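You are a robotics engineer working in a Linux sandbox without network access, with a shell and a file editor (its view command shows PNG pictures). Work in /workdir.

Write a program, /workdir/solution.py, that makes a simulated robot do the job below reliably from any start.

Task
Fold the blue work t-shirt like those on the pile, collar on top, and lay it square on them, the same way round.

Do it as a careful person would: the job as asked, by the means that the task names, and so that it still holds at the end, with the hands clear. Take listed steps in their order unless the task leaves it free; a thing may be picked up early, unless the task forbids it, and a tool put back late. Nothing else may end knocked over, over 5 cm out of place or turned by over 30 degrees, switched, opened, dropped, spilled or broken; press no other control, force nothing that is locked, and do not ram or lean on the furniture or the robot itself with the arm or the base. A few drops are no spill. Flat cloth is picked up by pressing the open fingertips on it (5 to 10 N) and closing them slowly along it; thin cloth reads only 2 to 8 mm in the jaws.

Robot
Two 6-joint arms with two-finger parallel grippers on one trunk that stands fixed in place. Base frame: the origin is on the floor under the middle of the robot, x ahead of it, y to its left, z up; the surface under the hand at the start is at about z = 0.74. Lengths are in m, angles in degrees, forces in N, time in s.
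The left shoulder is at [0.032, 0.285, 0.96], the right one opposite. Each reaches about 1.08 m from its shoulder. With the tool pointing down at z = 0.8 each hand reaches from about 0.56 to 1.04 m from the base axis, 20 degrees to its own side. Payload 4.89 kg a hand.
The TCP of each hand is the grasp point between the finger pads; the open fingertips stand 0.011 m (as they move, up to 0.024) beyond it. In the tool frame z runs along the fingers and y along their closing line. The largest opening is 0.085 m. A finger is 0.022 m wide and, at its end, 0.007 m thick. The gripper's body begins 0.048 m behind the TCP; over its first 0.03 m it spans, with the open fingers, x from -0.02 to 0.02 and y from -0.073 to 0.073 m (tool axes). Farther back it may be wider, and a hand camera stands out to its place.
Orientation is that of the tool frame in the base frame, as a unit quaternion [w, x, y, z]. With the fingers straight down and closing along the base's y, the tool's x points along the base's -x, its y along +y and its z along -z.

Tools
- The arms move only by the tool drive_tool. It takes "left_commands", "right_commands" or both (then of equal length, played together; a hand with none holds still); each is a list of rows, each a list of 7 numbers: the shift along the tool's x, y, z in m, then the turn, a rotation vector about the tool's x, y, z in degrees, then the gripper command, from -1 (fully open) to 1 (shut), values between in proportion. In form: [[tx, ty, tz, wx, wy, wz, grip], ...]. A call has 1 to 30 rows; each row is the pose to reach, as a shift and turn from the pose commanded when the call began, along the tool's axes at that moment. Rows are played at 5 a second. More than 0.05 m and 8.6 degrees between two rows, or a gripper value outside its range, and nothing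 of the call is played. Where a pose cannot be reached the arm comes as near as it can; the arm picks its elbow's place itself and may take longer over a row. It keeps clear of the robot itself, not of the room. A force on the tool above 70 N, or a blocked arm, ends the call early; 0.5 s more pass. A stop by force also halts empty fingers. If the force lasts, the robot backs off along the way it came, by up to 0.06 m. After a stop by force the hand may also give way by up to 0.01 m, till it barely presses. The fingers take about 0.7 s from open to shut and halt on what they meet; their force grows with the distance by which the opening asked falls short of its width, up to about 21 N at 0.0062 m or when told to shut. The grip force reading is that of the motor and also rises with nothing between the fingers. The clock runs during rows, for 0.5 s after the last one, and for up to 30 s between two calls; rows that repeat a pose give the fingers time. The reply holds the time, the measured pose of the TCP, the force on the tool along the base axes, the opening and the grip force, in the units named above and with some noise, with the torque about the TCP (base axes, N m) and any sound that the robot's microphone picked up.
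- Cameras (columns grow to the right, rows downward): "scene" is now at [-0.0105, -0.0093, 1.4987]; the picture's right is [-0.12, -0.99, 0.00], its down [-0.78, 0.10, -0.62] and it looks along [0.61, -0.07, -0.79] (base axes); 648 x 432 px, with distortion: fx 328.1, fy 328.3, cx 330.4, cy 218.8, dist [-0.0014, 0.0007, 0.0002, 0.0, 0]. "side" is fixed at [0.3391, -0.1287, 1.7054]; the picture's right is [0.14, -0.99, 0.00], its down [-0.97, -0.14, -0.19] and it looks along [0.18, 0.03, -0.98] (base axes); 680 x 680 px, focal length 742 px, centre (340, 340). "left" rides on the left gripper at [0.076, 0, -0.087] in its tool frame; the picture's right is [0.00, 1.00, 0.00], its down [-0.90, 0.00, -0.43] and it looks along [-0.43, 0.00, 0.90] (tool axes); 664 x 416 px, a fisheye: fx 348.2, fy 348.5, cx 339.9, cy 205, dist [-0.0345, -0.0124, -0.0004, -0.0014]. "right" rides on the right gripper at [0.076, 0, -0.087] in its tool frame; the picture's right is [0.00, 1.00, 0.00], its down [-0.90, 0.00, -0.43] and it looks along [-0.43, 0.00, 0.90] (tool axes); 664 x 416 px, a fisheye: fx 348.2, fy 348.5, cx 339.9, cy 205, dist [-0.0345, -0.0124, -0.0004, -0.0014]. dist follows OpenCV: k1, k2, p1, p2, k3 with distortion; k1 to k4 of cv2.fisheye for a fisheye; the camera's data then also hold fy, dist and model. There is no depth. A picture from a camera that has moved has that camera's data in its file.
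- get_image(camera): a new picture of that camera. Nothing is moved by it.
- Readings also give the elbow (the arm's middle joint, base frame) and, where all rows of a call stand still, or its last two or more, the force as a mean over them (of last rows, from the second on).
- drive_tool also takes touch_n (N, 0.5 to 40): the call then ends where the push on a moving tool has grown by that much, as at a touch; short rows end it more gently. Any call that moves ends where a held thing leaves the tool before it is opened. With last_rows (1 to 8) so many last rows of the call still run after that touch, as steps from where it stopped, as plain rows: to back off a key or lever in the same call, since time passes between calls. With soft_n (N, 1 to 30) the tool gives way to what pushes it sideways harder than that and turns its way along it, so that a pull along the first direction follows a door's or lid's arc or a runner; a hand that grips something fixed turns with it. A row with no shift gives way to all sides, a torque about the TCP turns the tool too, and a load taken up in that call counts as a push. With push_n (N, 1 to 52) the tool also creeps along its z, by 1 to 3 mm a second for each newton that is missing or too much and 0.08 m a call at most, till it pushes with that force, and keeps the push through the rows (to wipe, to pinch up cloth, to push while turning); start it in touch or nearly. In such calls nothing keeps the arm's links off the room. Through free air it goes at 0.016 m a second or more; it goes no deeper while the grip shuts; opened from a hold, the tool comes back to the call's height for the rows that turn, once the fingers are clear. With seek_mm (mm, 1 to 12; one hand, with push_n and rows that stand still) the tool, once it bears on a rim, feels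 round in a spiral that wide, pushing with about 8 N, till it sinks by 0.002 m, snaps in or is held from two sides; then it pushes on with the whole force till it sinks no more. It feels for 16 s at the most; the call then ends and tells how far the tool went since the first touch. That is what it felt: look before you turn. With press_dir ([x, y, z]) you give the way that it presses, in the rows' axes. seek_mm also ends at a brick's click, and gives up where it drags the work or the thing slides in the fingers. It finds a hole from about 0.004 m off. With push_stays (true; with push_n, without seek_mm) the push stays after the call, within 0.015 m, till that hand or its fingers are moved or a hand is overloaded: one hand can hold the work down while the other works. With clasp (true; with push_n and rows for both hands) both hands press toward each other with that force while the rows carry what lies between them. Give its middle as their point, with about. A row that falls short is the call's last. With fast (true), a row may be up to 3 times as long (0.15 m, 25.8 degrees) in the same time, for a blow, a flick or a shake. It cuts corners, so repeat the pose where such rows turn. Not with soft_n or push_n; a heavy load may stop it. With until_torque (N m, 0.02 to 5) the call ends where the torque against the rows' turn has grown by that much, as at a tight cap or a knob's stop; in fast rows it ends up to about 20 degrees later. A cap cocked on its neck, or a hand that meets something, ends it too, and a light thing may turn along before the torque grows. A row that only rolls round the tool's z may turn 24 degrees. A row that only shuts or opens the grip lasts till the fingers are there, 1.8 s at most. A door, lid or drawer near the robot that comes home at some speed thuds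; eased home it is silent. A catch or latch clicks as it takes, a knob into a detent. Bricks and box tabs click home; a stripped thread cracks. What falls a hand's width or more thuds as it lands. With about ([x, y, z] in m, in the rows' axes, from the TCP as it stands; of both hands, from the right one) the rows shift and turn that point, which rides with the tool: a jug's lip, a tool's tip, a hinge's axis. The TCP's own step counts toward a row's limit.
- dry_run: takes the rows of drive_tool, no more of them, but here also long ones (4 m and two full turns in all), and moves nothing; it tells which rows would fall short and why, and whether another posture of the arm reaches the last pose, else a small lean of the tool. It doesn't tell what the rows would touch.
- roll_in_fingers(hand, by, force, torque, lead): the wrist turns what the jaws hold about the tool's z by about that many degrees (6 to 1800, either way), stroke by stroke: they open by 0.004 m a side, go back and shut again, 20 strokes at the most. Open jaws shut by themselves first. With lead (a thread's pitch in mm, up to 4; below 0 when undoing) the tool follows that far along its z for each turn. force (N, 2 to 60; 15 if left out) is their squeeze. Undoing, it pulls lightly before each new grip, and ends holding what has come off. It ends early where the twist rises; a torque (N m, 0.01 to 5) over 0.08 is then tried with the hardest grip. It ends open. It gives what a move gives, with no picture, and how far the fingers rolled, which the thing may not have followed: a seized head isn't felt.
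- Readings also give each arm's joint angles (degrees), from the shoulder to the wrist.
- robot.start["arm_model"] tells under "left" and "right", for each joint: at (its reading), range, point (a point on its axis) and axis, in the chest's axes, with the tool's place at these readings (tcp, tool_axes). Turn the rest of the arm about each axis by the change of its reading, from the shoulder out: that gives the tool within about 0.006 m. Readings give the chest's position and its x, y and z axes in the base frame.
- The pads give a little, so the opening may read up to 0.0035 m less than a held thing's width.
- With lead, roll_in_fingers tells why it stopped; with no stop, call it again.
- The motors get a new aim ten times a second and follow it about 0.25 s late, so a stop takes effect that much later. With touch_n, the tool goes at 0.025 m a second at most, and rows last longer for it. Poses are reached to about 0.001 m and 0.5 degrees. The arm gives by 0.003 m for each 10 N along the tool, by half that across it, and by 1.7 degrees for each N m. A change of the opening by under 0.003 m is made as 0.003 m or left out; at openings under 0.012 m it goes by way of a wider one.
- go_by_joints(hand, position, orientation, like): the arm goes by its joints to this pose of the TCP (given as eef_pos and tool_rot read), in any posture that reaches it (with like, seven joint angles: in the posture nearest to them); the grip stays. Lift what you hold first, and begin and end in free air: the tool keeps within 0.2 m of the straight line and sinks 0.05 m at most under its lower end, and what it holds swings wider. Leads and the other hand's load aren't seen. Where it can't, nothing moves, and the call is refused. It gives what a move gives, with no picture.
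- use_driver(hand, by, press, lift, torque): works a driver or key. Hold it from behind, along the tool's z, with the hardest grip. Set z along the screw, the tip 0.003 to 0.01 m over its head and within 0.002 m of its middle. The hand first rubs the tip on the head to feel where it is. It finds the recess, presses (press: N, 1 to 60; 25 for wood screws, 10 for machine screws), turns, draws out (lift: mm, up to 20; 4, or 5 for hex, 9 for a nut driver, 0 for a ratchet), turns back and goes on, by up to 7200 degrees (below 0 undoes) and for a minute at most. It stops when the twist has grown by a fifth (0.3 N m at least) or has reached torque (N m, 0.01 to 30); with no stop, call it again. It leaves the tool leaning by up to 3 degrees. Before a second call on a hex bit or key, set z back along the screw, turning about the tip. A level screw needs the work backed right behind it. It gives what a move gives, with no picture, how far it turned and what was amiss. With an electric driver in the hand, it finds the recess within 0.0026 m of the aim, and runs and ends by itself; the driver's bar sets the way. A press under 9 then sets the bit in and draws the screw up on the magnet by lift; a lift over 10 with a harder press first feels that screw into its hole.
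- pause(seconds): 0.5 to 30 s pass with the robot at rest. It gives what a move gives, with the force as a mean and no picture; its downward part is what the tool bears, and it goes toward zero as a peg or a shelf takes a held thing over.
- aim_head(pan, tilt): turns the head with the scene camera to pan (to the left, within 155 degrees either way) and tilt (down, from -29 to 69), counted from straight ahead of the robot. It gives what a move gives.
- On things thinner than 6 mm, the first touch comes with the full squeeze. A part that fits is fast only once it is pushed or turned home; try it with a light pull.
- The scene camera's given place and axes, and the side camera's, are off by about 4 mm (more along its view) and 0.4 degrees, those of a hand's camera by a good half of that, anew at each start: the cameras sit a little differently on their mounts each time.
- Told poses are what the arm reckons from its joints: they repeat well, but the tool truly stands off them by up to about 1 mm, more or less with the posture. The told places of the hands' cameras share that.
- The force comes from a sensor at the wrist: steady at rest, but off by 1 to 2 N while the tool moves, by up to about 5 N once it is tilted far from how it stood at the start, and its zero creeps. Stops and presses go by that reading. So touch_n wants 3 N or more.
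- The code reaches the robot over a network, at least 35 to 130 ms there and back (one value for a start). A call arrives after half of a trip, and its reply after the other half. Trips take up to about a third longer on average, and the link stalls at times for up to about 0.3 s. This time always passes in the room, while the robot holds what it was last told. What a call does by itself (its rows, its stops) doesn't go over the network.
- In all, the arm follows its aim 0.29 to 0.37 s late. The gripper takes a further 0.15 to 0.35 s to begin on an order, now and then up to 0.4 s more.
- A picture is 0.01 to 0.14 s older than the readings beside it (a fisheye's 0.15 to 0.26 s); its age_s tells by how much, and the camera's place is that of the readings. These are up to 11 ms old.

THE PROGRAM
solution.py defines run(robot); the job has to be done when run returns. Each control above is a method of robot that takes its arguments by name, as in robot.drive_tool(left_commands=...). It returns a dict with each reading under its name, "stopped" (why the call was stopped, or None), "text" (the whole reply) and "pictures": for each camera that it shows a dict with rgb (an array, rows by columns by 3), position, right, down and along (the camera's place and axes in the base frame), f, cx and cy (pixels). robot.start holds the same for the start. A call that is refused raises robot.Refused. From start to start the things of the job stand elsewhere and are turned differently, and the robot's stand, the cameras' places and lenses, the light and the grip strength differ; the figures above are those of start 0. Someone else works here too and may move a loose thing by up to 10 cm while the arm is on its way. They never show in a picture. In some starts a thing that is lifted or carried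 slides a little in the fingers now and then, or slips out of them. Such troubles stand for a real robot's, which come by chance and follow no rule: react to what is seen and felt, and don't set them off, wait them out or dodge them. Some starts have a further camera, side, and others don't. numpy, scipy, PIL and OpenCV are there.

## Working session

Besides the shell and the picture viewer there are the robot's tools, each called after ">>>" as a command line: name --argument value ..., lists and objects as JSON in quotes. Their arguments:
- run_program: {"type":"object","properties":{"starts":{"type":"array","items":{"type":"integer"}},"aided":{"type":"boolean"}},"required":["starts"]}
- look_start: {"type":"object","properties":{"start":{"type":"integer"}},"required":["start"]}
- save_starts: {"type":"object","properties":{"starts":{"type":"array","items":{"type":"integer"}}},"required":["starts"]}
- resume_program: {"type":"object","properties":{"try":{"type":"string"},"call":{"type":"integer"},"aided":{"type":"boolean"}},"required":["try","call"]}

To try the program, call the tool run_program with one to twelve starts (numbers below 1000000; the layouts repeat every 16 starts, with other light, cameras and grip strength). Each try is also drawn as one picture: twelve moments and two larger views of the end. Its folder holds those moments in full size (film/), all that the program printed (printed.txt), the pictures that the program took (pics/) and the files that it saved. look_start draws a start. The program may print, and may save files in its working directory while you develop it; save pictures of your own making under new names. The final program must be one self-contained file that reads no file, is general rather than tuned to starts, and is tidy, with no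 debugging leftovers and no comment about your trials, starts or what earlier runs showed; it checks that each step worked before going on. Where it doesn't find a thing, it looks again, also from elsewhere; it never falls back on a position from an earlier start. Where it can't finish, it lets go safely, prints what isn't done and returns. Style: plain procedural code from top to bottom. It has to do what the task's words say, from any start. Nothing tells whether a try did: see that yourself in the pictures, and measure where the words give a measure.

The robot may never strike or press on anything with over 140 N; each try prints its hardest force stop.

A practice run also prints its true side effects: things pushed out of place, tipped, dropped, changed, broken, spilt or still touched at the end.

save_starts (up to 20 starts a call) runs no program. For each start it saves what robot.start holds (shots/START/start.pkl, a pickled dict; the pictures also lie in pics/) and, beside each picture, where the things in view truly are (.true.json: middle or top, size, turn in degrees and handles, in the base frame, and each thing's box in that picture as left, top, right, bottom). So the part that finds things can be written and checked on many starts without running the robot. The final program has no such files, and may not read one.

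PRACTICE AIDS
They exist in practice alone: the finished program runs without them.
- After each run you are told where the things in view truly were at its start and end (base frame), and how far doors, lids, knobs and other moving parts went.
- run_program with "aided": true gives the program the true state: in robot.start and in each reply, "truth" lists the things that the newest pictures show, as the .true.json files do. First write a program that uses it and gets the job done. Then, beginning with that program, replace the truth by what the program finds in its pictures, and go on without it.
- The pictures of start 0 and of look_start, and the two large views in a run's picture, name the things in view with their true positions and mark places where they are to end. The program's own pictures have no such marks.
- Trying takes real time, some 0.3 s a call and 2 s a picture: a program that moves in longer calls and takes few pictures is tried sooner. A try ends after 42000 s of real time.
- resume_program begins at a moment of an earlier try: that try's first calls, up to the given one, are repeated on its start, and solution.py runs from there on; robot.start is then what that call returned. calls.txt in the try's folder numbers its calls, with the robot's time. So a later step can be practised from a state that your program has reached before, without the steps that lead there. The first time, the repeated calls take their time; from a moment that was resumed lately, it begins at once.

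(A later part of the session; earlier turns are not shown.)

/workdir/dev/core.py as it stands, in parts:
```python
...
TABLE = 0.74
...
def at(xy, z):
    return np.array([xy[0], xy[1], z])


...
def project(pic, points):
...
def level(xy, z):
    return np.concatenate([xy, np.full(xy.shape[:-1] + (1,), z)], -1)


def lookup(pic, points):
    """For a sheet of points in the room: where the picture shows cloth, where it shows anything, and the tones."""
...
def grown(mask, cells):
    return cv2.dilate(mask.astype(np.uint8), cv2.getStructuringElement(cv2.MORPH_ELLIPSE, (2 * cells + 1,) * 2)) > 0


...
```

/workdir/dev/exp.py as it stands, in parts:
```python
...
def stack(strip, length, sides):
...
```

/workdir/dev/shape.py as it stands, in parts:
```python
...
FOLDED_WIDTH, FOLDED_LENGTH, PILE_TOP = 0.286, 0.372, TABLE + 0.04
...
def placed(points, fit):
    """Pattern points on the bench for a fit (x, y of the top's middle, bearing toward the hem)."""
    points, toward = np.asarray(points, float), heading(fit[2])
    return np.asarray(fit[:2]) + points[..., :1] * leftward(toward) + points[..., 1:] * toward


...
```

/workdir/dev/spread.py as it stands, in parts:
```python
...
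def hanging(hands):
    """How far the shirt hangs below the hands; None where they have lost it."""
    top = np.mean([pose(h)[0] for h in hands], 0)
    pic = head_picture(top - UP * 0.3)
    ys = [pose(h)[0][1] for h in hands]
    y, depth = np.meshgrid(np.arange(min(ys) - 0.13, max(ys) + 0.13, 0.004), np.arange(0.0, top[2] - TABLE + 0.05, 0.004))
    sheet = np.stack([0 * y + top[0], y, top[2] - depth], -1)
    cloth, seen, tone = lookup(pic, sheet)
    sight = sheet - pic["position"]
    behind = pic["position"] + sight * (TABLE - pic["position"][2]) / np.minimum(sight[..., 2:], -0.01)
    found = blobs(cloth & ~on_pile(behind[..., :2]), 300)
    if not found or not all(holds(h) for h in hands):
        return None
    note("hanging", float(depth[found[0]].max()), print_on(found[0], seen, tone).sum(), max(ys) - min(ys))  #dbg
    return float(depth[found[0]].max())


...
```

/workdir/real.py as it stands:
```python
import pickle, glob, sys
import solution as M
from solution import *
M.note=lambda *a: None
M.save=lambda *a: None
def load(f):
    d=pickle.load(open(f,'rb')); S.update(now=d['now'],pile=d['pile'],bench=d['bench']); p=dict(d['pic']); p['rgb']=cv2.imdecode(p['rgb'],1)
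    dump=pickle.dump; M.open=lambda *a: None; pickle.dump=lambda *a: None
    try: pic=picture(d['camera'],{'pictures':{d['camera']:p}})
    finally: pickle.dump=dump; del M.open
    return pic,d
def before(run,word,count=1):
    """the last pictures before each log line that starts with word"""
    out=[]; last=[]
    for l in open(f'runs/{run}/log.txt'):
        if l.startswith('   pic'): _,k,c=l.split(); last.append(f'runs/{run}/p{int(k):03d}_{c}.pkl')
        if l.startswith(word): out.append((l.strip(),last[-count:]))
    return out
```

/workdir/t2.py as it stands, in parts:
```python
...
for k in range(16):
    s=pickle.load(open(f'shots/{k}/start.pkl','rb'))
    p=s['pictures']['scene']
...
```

View /workdir/v/m0.png

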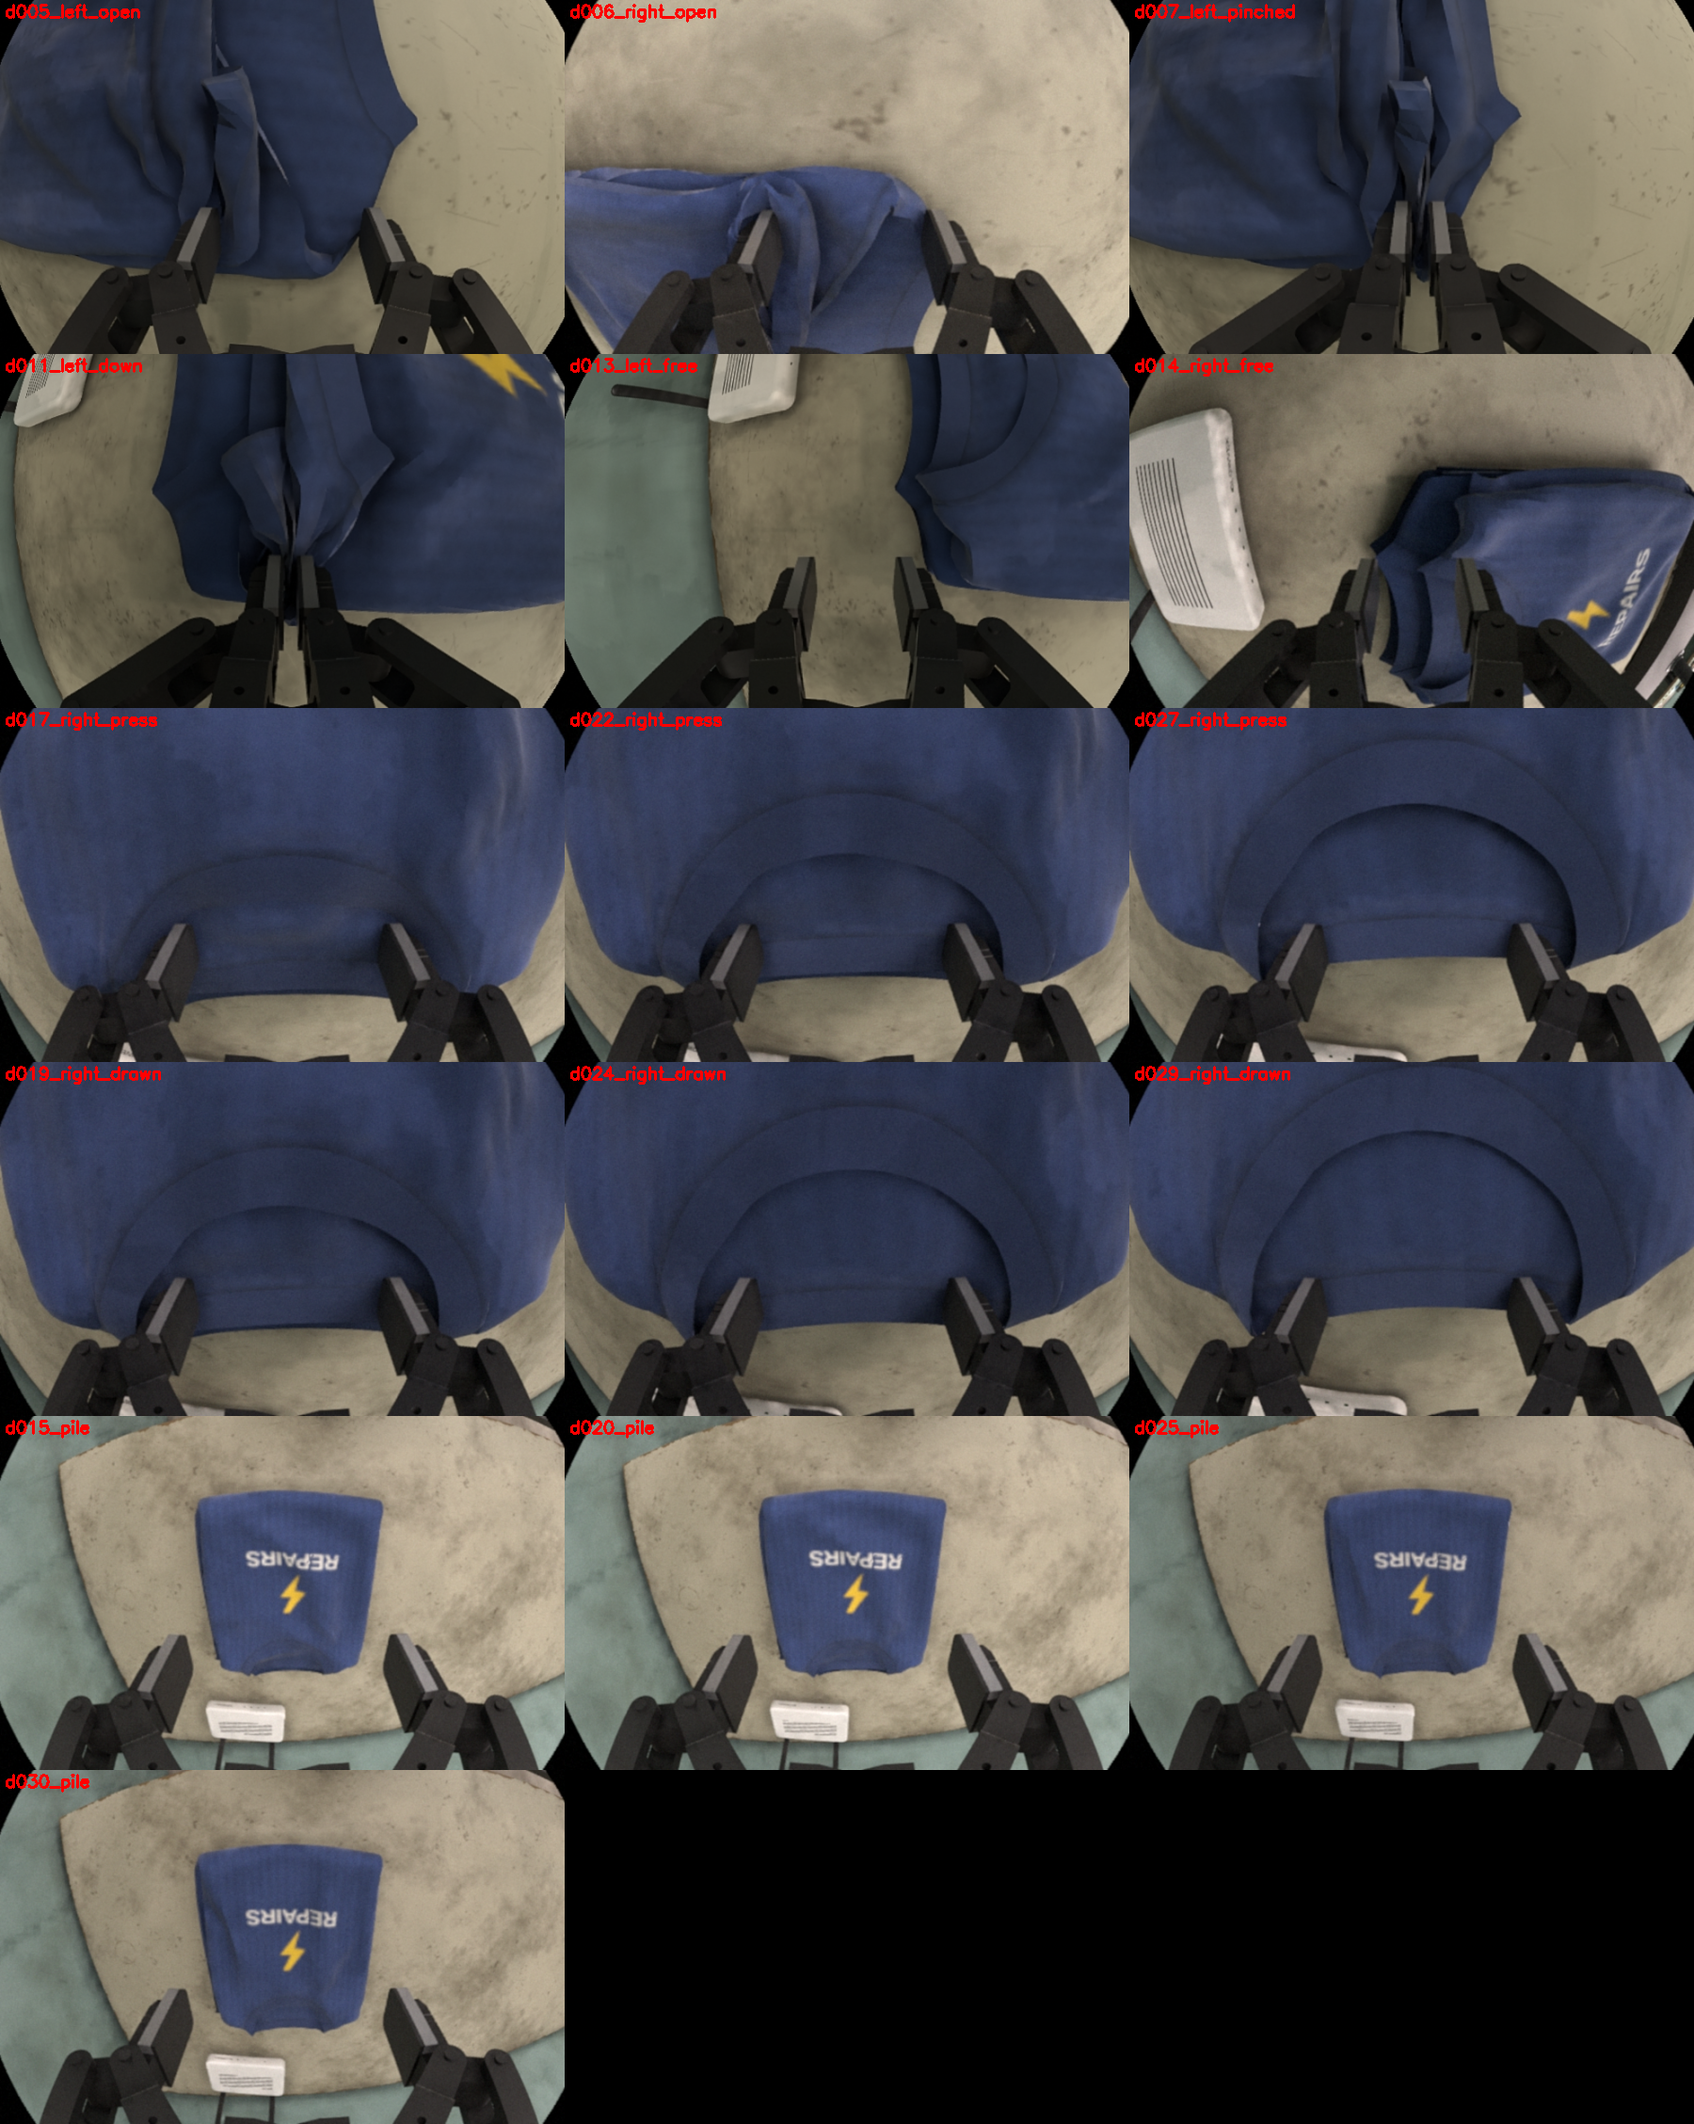

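```bash
cd /workdir && export OMP_NUM_THREADS=1 OPENBLAS_NUM_THREADS=1 && grep -c "face True" runs/*/log.txt | grep -v ":0"; ls runs/021_start0/*.pkl | wc -l; grep -h "face True" runs/0[12]*/log.txt | cut -c1-170
```

```text
runs/013_start13/log.txt:2
runs/013_start2/log.txt:1
runs/014_start14/log.txt:1
runs/014_start7/log.txt:1
runs/017_start13/log.txt:1
runs/017_start2/log.txt:1
runs/017_start9/log.txt:1
runs/021_start0/log.txt:2
runs/021_start2/log.txt:2
runs/021_start5/log.txt:1
80
side [0.67, 0.34, -76.933] [0.67, 0.34, -70.083] faults [-0.097, 0.023, 0.017] sleeve False face True
side [0.714, 0.51, -87.445] [0.714, 0.51, -94.468] faults [0.029, 0.033, -0.018] sleeve True face True
side [0.668, 0.335, -86.124] [0.668, 0.335, -78.882] faults [-0.07, 0.003, 0.018] sleeve True face True
side [0.787, -0.267, 85.382] faults [-0.106, 0.006, -0.018] face True
side [0.733, -0.255, 81.834] faults [-0.106, 0.002, -0.033] face True
side [0.792, -0.189, 82.79] guess [0.766, -0.195, 90.0] faults [0.749, -1.225, 0.325, -0.601] face True
side [0.821, -0.262, 81.393] guess [0.772, -0.26, 90.0] faults [0.913, -4.61, 0.949, -0.717] face True
side [0.801, -0.279, 83.231] guess [0.787, -0.28, 90.0] faults [0.704, 0.185, 0.054, -0.564] face True
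side [0.81, 0.412, -86.609] guess [0.782, 0.412, -90.0] faults [0.12, -0.182, 0.12, 0.339, 2.0] face True 0.003
side [0.792, 0.401, -90.187] guess [0.782, 0.412, -90.0] faults [0.0, -0.358, 0.617, -0.019, 0.64] face True 0.002
side [0.792, 0.458, -84.715] guess [0.772, 0.472, -90.0] faults [0.381, -3.66, 0.447, 0.528, 2.0] face True 0.003
side [0.792, 0.46, -88.212] guess [0.782, 0.472, -90.0] faults [0.0, 0.195, 0.511, 0.179, 0.48] face True 0.002
side [0.76, 0.463, -87.907] guess [0.73, 0.464, -90.0] faults [1.05, -0.525, 0.409, 0.209, 2.0] face True 0.004
```

```bash
cd /workdir && export OMP_NUM_THREADS=1 OPENBLAS_NUM_THREADS=1 && cat > t22.py <<'EOF'
from real import *
import re
cases=[]
for run in ('021_start0','021_start2','021_start5','017_start13','017_start9','014_start7'):
    for l,fs in before(run,'side',2):
        if 'face True' in l:
            fit=np.array(eval(re.search(r'\[.*?\]',l).group(0)))
            fs=sorted(fs,key=lambda f:np.linalg.norm(np.array(pickle.load(open(f,'rb'))['pic']['position'][:2])-fit[:2]))
            cases.append((run,fs[0],fit,TABLE+0.004))
for run in ('022_start5','023_start5'):
    for l,fs in before(run,'draw',1)[:2]:
        d=pickle.load(open(fs[0],'rb')); cases.append((run,fs[0],np.array([*placed([0,0.186],d['pile']),d['pile'][2]+180]),PILE_TOP+0.008))
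ims=[]
for run,f,fit,z in cases:
    pic,d=load(f)
    g=np.stack(np.meshgrid(np.arange(-0.15,0.15,0.001),np.arange(-0.03,0.2,0.001)),-1)
    u,v,ok=project(pic,level(placed(g,fit),z))
    im=cv2.remap(pic['rgb'][...,::-1].copy(),u.astype('f4'),v.astype('f4'),cv2.INTER_CUBIC)
    t=np.log(im.astype('f4').sum(-1)+8); r=cv2.GaussianBlur(t,(0,0),1)-cv2.GaussianBlur(t,(0,0),3)
    ims.append(np.vstack([im,np.clip(128+r*2000,0,255).astype('u1')[...,None].repeat(3,-1)]))
while len(ims)%6: ims.append(ims[0]*0)
cv2.imwrite('v/m0.png',np.vstack([np.hstack(ims[i:i+6]) for i in range(0,len(ims),6)]))
EOF
python3 t22.py && echo ok
```

```text
Traceback (most recent call last):
  File "/workdir/t22.py", line 8, in <module>
    fs=sorted(fs,key=lambda f:np.linalg.norm(np.array(pickle.load(open(f,'rb'))['pic']['position'][:2])-fit[:2]))
  File "/workdir/t22.py", line 8, in <lambda>
    fs=sorted(fs,key=lambda f:np.linalg.norm(np.array(pickle.load(open(f,'rb'))['pic']['position'][:2])-fit[:2]))
                                                      ~~~~~~~~~~~~~~~~~~~~~~~~~^^^^^^^
KeyError: 'pic'
```

```bash
cd /workdir && export OMP_NUM_THREADS=1 OPENBLAS_NUM_THREADS=1 && sed -i "s/,'017_start13','017_start9','014_start7'//" t22.py && python3 t22.py && echo ok; for r in runs/01[3-9]* runs/02*; do f=$(ls $r/p001* 2>/dev/null); [ -n "$f" ] && python3 -c "
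import pickle,sys; print('$r', list(pickle.load(open('$f','rb')).keys()))"; done | cut -c1-150
```

```text
ok
runs/013_start0 ['now', 'camera', 'pile', 'bench', 'truth', 'pos']
runs/013_start1 ['now', 'camera', 'pile', 'bench', 'truth', 'pos']
runs/013_start11 ['now', 'camera', 'pile', 'bench', 'truth', 'pos']
runs/013_start13 ['now', 'camera', 'pile', 'bench', 'truth', 'pos']
runs/013_start14 ['now', 'camera', 'pile', 'bench', 'truth', 'pos']
runs/013_start2 ['now', 'camera', 'pile', 'bench', 'truth', 'pos']
runs/013_start3 ['now', 'camera', 'pile', 'bench', 'truth', 'pos']
runs/013_start5 ['now', 'camera', 'pile', 'bench', 'truth', 'pos']
runs/013_start6 ['now', 'camera', 'pile', 'bench', 'truth', 'pos']
runs/013_start7 ['now', 'camera', 'pile', 'bench', 'truth', 'pos']
runs/013_start8 ['now', 'camera', 'pile', 'bench', 'truth', 'pos']
runs/013_start9 ['now', 'camera', 'pile', 'bench', 'truth', 'pos']
runs/014_start0 ['now', 'camera', 'pile', 'bench', 'truth', 'pos']
runs/014_start1 ['now', 'camera', 'pile', 'bench', 'truth', 'pos']
runs/014_start11 ['now', 'camera', 'pile', 'bench', 'truth', 'pos']
runs/014_start13 ['now', 'camera', 'pile', 'bench', 'truth', 'pos']
runs/014_start14 ['now', 'camera', 'pile', 'bench', 'truth', 'pos']
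runs/014_start2 ['now', 'camera', 'pile', 'bench', 'truth', 'pos']
runs/014_start3 ['now', 'camera', 'pile', 'bench', 'truth', 'pos']
runs/014_start5 ['now', 'camera', 'pile', 'bench', 'truth', 'pos']
runs/014_start6 ['now', 'camera', 'pile', 'bench', 'truth', 'pos']
runs/014_start7 ['now', 'camera', 'pile', 'bench', 'truth', 'pos']
runs/014_start8 ['now', 'camera', 'pile', 'bench', 'truth', 'pos']
runs/014_start9 ['now', 'camera', 'pile', 'bench', 'truth', 'pos']
runs/017_start0 ['now', 'camera', 'pile', 'bench', 'truth', 'pos']
runs/017_start1 ['now', 'camera', 'pile', 'bench', 'truth', 'pos']
runs/017_start11 ['now', 'camera', 'pile', 'bench', 'truth', 'pos']
runs/017_start13 ['now', 'camera', 'pile', 'bench', 'truth', 'pos']
runs/017_start14 ['now', 'camera', 'pile', 'bench', 'truth', 'pos']
runs/017_start2 ['now', 'camera', 'pile', 'bench', 'truth', 'pos']
runs/017_start3 ['now', 'camera', 'pile', 'bench', 'truth', 'pos']
runs/017_start5 ['now', 'camera', 'pile', 'bench', 'truth', 'pos']
runs/017_start6 ['now', 'camera', 'pile', 'bench', 'truth', 'pos']
runs/017_start7 ['now', 'camera', 'pile', 'bench', 'truth', 'pos']
runs/017_start8 ['now', 'camera', 'pile', 'bench', 'truth', 'pos']
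runs/017_start9 ['now', 'camera', 'pile', 'bench', 'truth', 'pos']
runs/018_start9 ['now', 'camera', 'pile', 'bench', 'truth', 'pos']
runs/019_start9 ['now', 'camera', 'pile', 'bench', 'truth', 'pos']
runs/020_start9 ['now', 'camera', 'pile', 'bench', 'truth', 'pos']
runs/021_start0 ['now', 'camera', 'pile', 'bench', 'truth', 'pos', 'piletruth', 'pic']
runs/021_start13 ['now', 'camera', 'pile', 'bench', 'truth', 'pos', 'piletruth', 'pic']
runs/021_start2 ['now', 'camera', 'pile', 'bench', 'truth', 'pos', 'piletruth', 'pic']
runs/021_start5 ['now', 'camera', 'pile', 'bench', 'truth', 'pos', 'piletruth', 'pic']
runs/022_start5 ['now', 'camera', 'pile', 'bench', 'truth', 'pos', 'piletruth', 'pic']
runs/023_start5 ['now', 'camera', 'pile', 'bench', 'truth', 'pos', 'piletruth', 'pic']
```

View /workdir/v/m0.png

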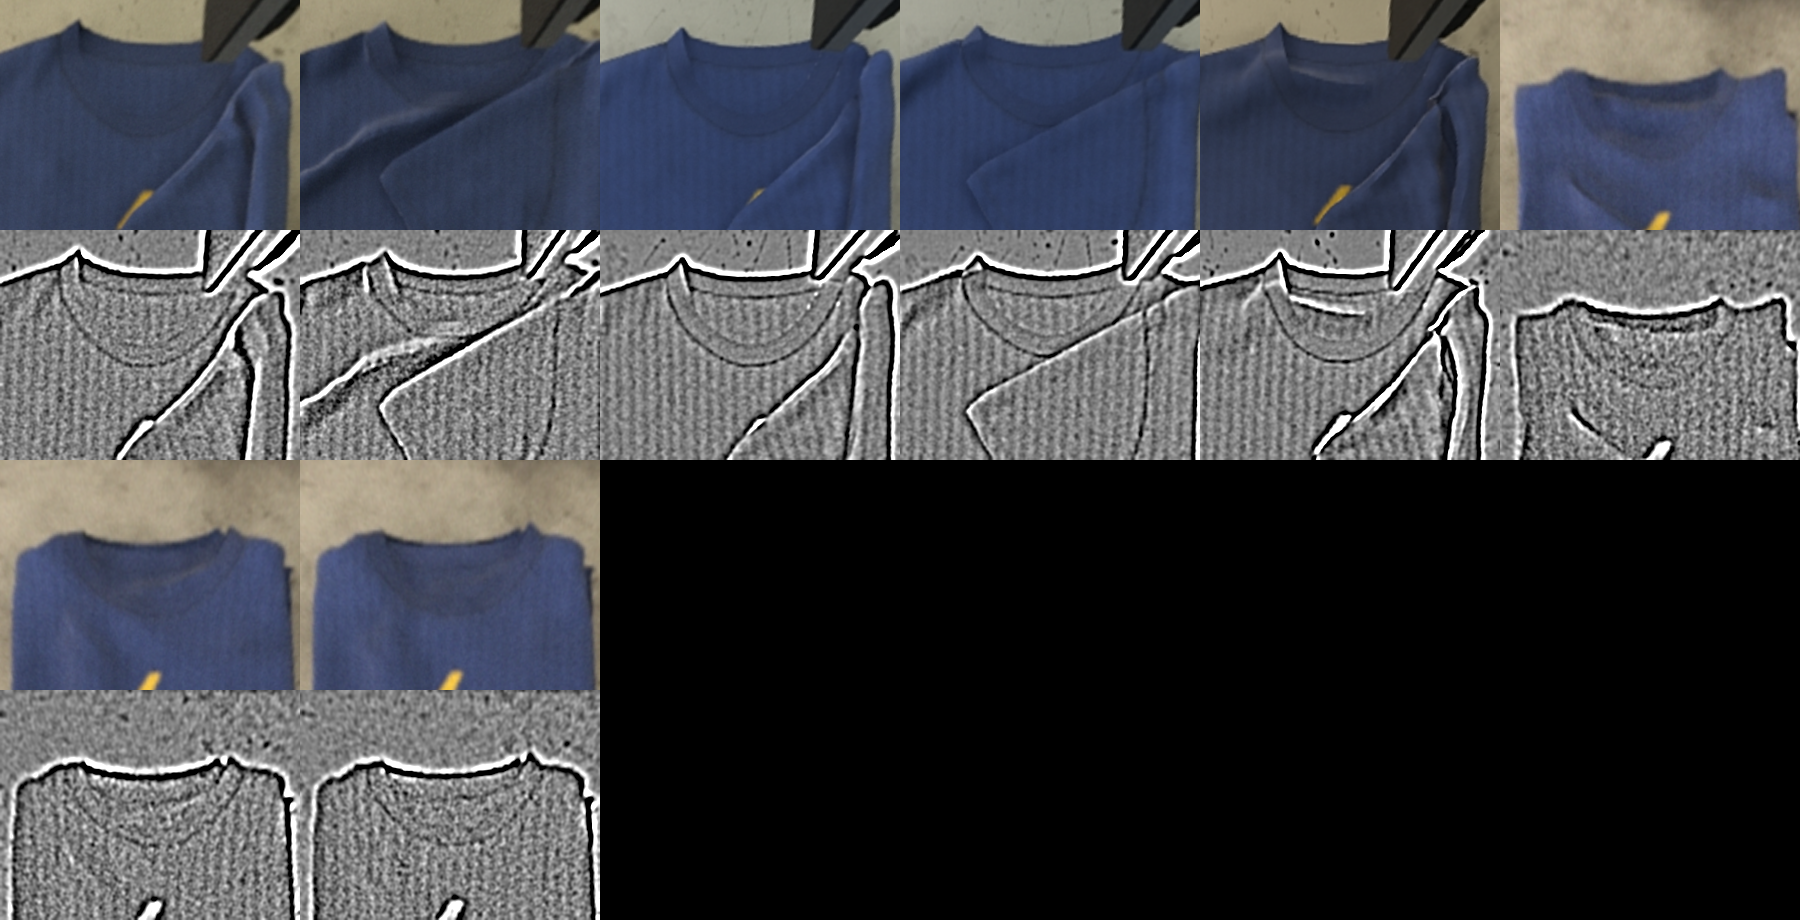

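```bash
cd /workdir && export OMP_NUM_THREADS=1 OPENBLAS_NUM_THREADS=1 && ls shots | head -30 | tr '\n' ' '; ls shots/5 shots/5/pics; cat shots/5/pics/*right.true.json | head -c 1500; cat > t23.py <<'EOF'
from real import *
import json
ims=[]
for k in (5,0,2,8,11,13):
    st=pickle.load(open(f'shots/{k}/start.pkl','rb'))
    for cam in ('right','side'):
        if cam not in st['pictures']: continue
        pic=st['pictures'][cam]
        tr=json.load(open(glob.glob(f'shots/{k}/pics/*{cam}.true.json')[0]))
        tr=[t for t in (tr if isinstance(tr,list) else tr['things']) if t['name'].startswith('folded')]
        if not tr: continue
        t=max(tr,key=lambda t:t['centre'][2]); fit=[*t['centre'][:2],t['yaw']+90]
        g=np.stack(np.meshgrid(np.arange(-0.2,0.2,0.001),np.arange(-0.25,0.25,0.001)),-1)
        u,v,ok=project(pic,level(placed(g,fit),0.776))
        im=cv2.remap(pic['rgb'][...,::-1].copy(),u.astype('f4'),v.astype('f4'),cv2.INTER_CUBIC)
        cv2.rectangle(im,(200-143,250-186),(200+143,250+186),(0,0,255),1); cv2.putText(im,f'{k} {cam}',(5,15),0,0.5,(0,0,255)); ims.append(im)
ims=ims[:8]
while len(ims)%4: ims.append(ims[0]*0)
cv2.imwrite('v/m0.png',np.vstack([np.hstack(ims[i:i+4]) for i in range(0,len(ims),4)]))
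EOF
python3 t23.py && echo ok
```

```text
0 1 10 11 12 13 14 15 2 3 4 5 6 7 8 9 shots/5:
pics
start.pkl

shots/5/pics:
000_left.json
000_left.png
000_left.true.json
000_right.json
000_right.png
000_right.true.json
000_scene.json
000_scene.png
000_scene.true.json
000_side.json
000_side.png
000_side.true.json
{"time_s": 0.0, "things": [{"name": "blue work t-shirt", "centre": [0.486, 0.077, 0.781], "corners": [[0.342, 0.096, 0.752], [0.491, -0.037, 0.769], [0.626, 0.098, 0.742], [0.472, 0.196, 0.747]], "top_z": 0.881, "own_corners": [[0.345, 0.098, 0.742], [0.483, 0.095, 0.741], [0.414, -0.013, 0.743], [0.405, 0.144, 0.741]], "lies_open": 0.13, "neck": [0.626, 0.091, 0.749], "box": [435, -136, 693, 141]}, {"name": "folded blue work t-shirt", "centre": [0.538, -0.479, 0.769], "size": [0.286, 0.372, 0.02], "yaw": -95.0, "tilt": 0, "foot_top_z": [0.76, 0.779], "box": [-27, -136, 241, 194]}, {"name": "folded blue work t-shirt", "centre": [0.554, -0.482, 0.749], "size": [0.286, 0.372, 0.02], "yaw": -98.0, "tilt": 0, "foot_top_z": [0.736, 0.762], "box": [65, -108, 233, 189]}]}ok
```

View /workdir/v/m0.png

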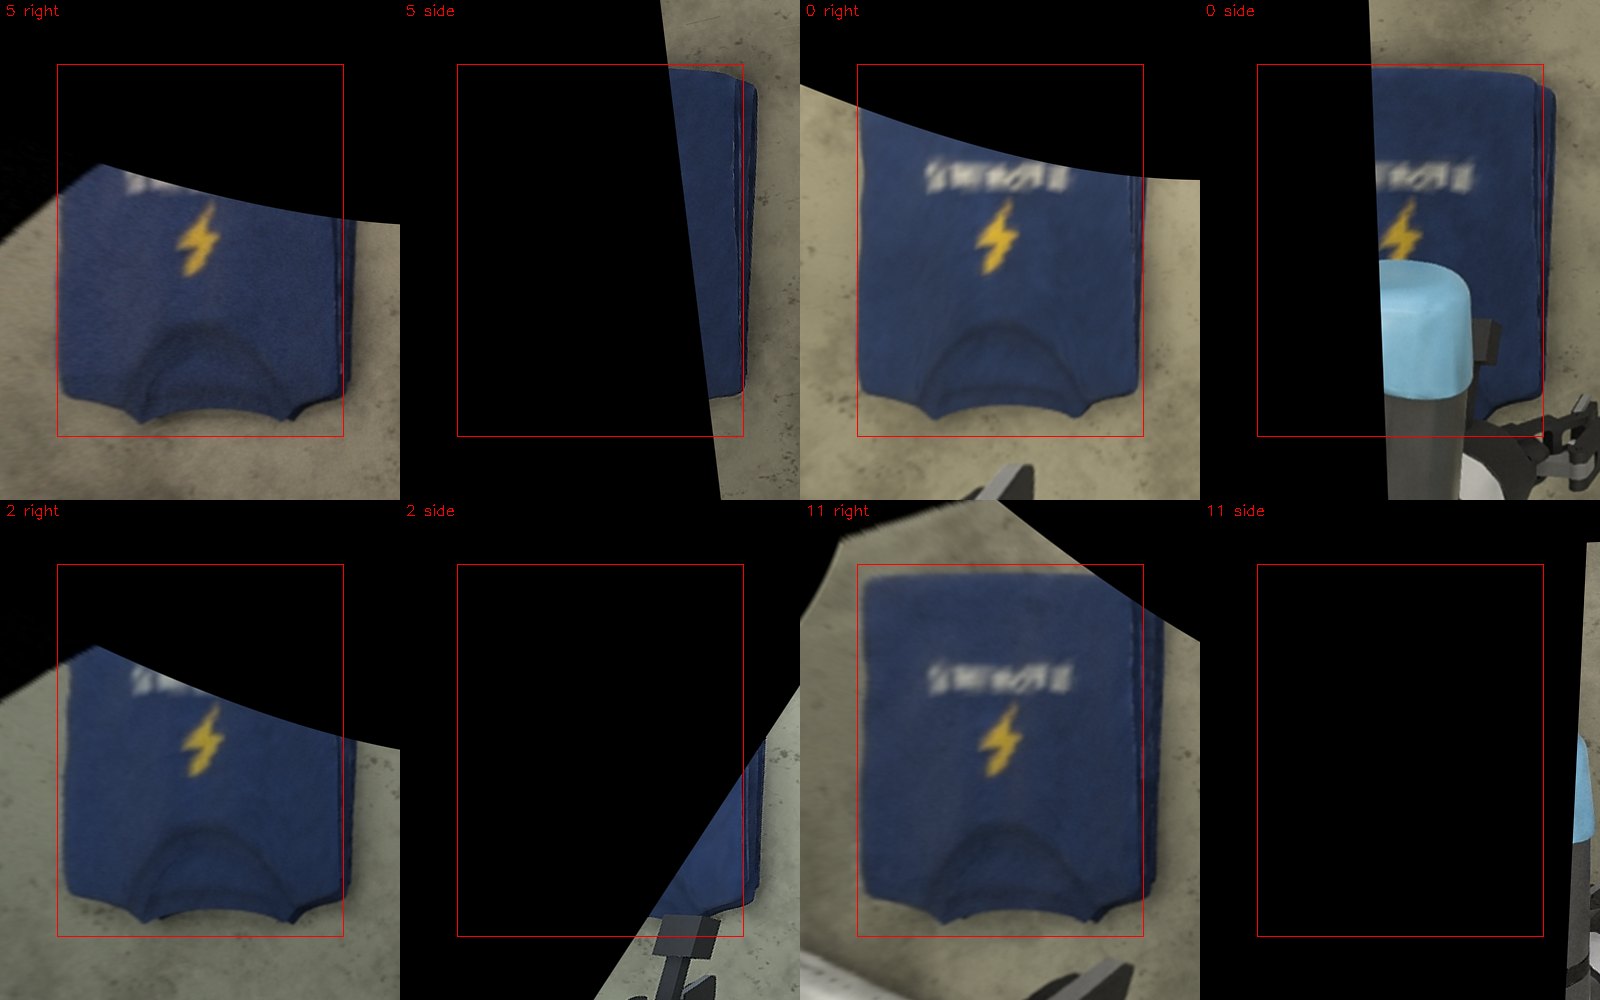

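```bash
cd /workdir && export OMP_NUM_THREADS=1 OPENBLAS_NUM_THREADS=1 && cat > t24.py <<'EOF'
exec(open('t22.py').read().split('ims=[]')[0])
import itertools
for run,f,fit,z in cases:
    pic,d=load(f)
    g=np.stack(np.meshgrid(np.arange(-0.15,0.15,0.001),np.arange(-0.03,0.2,0.001)),-1)
    cloth,seen,tone=lookup(pic,level(placed(g,fit),z))
    t=tone[...,0]+tone[...,2]*0.5
    r=(cv2.GaussianBlur(t,(0,0),3)-t); ok=~grown(~cloth,8); sd=np.median(np.abs(r[ok]))*1.5
    r=(np.clip(r/sd,-2,2)*ok).astype('f4')
    best=[]
    for a,b in itertools.product(np.arange(0.078,0.11,0.002),np.arange(0.07,0.14,0.004)):
        th=np.radians(np.linspace(-60,60,120)); P=np.stack([a*np.sin(th),b*(np.cos(th)-1)],-1)*1000+[100,75]
        k=np.zeros((80,201),'f4'); np.add.at(k,(P[:,1].round().astype(int),P[:,0].round().astype(int)),1/120)
        m=cv2.matchTemplate(r,k,cv2.TM_CCORR); i,j=np.unravel_index(m.argmax(),m.shape)
        best.append((round(float(m.max()),2),round(a,3),round(b,3),round((j+100-150)/1000,3),round((i+75-30)/1000,3),round(float(m.std()),2)))
    print(run,round(sd,4),[tuple(map(float,b)) for b in sorted(best)[::-1][:3]])
EOF
python3 t24.py
```

```text
021_start0 0.0144 [(1.48, 0.084, 0.098, -0.004, 0.105, 0.19), (1.46, 0.086, 0.102, -0.004, 0.105, 0.19), (1.45, 0.088, 0.11, -0.004, 0.105, 0.18)]
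021_start0 0.0158 [(1.3, 0.084, 0.07, 0.003, 0.077, 0.2), (1.3, 0.082, 0.07, 0.003, 0.078, 0.21), (1.29, 0.086, 0.078, 0.003, 0.078, 0.2)]
021_start2 0.013 [(1.88, 0.092, 0.118, 0.002, 0.105, 0.18), (1.87, 0.094, 0.126, 0.002, 0.105, 0.18), (1.87, 0.094, 0.122, 0.002, 0.105, 0.18)]
021_start2 0.0128 [(1.23, 0.09, 0.138, -0.009, 0.094, 0.13), (1.18, 0.092, 0.138, -0.008, 0.093, 0.13), (1.18, 0.092, 0.134, -0.008, 0.093, 0.13)]
021_start5 0.0158 [(1.58, 0.078, 0.09, -0.007, 0.101, 0.22), (1.58, 0.078, 0.086, -0.007, 0.101, 0.22), (1.56, 0.08, 0.094, -0.007, 0.101, 0.22)]
022_start5 0.0119 [(1.06, 0.078, 0.078, -0.012, 0.184, 0.2), (1.05, 0.092, 0.126, 0.001, 0.126, 0.17), (1.05, 0.092, 0.122, 0.001, 0.125, 0.17)]
023_start5 0.0112 [(1.31, 0.102, 0.138, 0.003, 0.125, 0.14), (1.31, 0.102, 0.134, 0.003, 0.124, 0.14), (1.29, 0.1, 0.13, 0.003, 0.125, 0.14)]
023_start5 0.0105 [(1.35, 0.1, 0.134, 0.003, 0.124, 0.13), (1.35, 0.09, 0.102, 0.003, 0.124, 0.14), (1.34, 0.102, 0.138, 0.003, 0.124, 0.12)]
```

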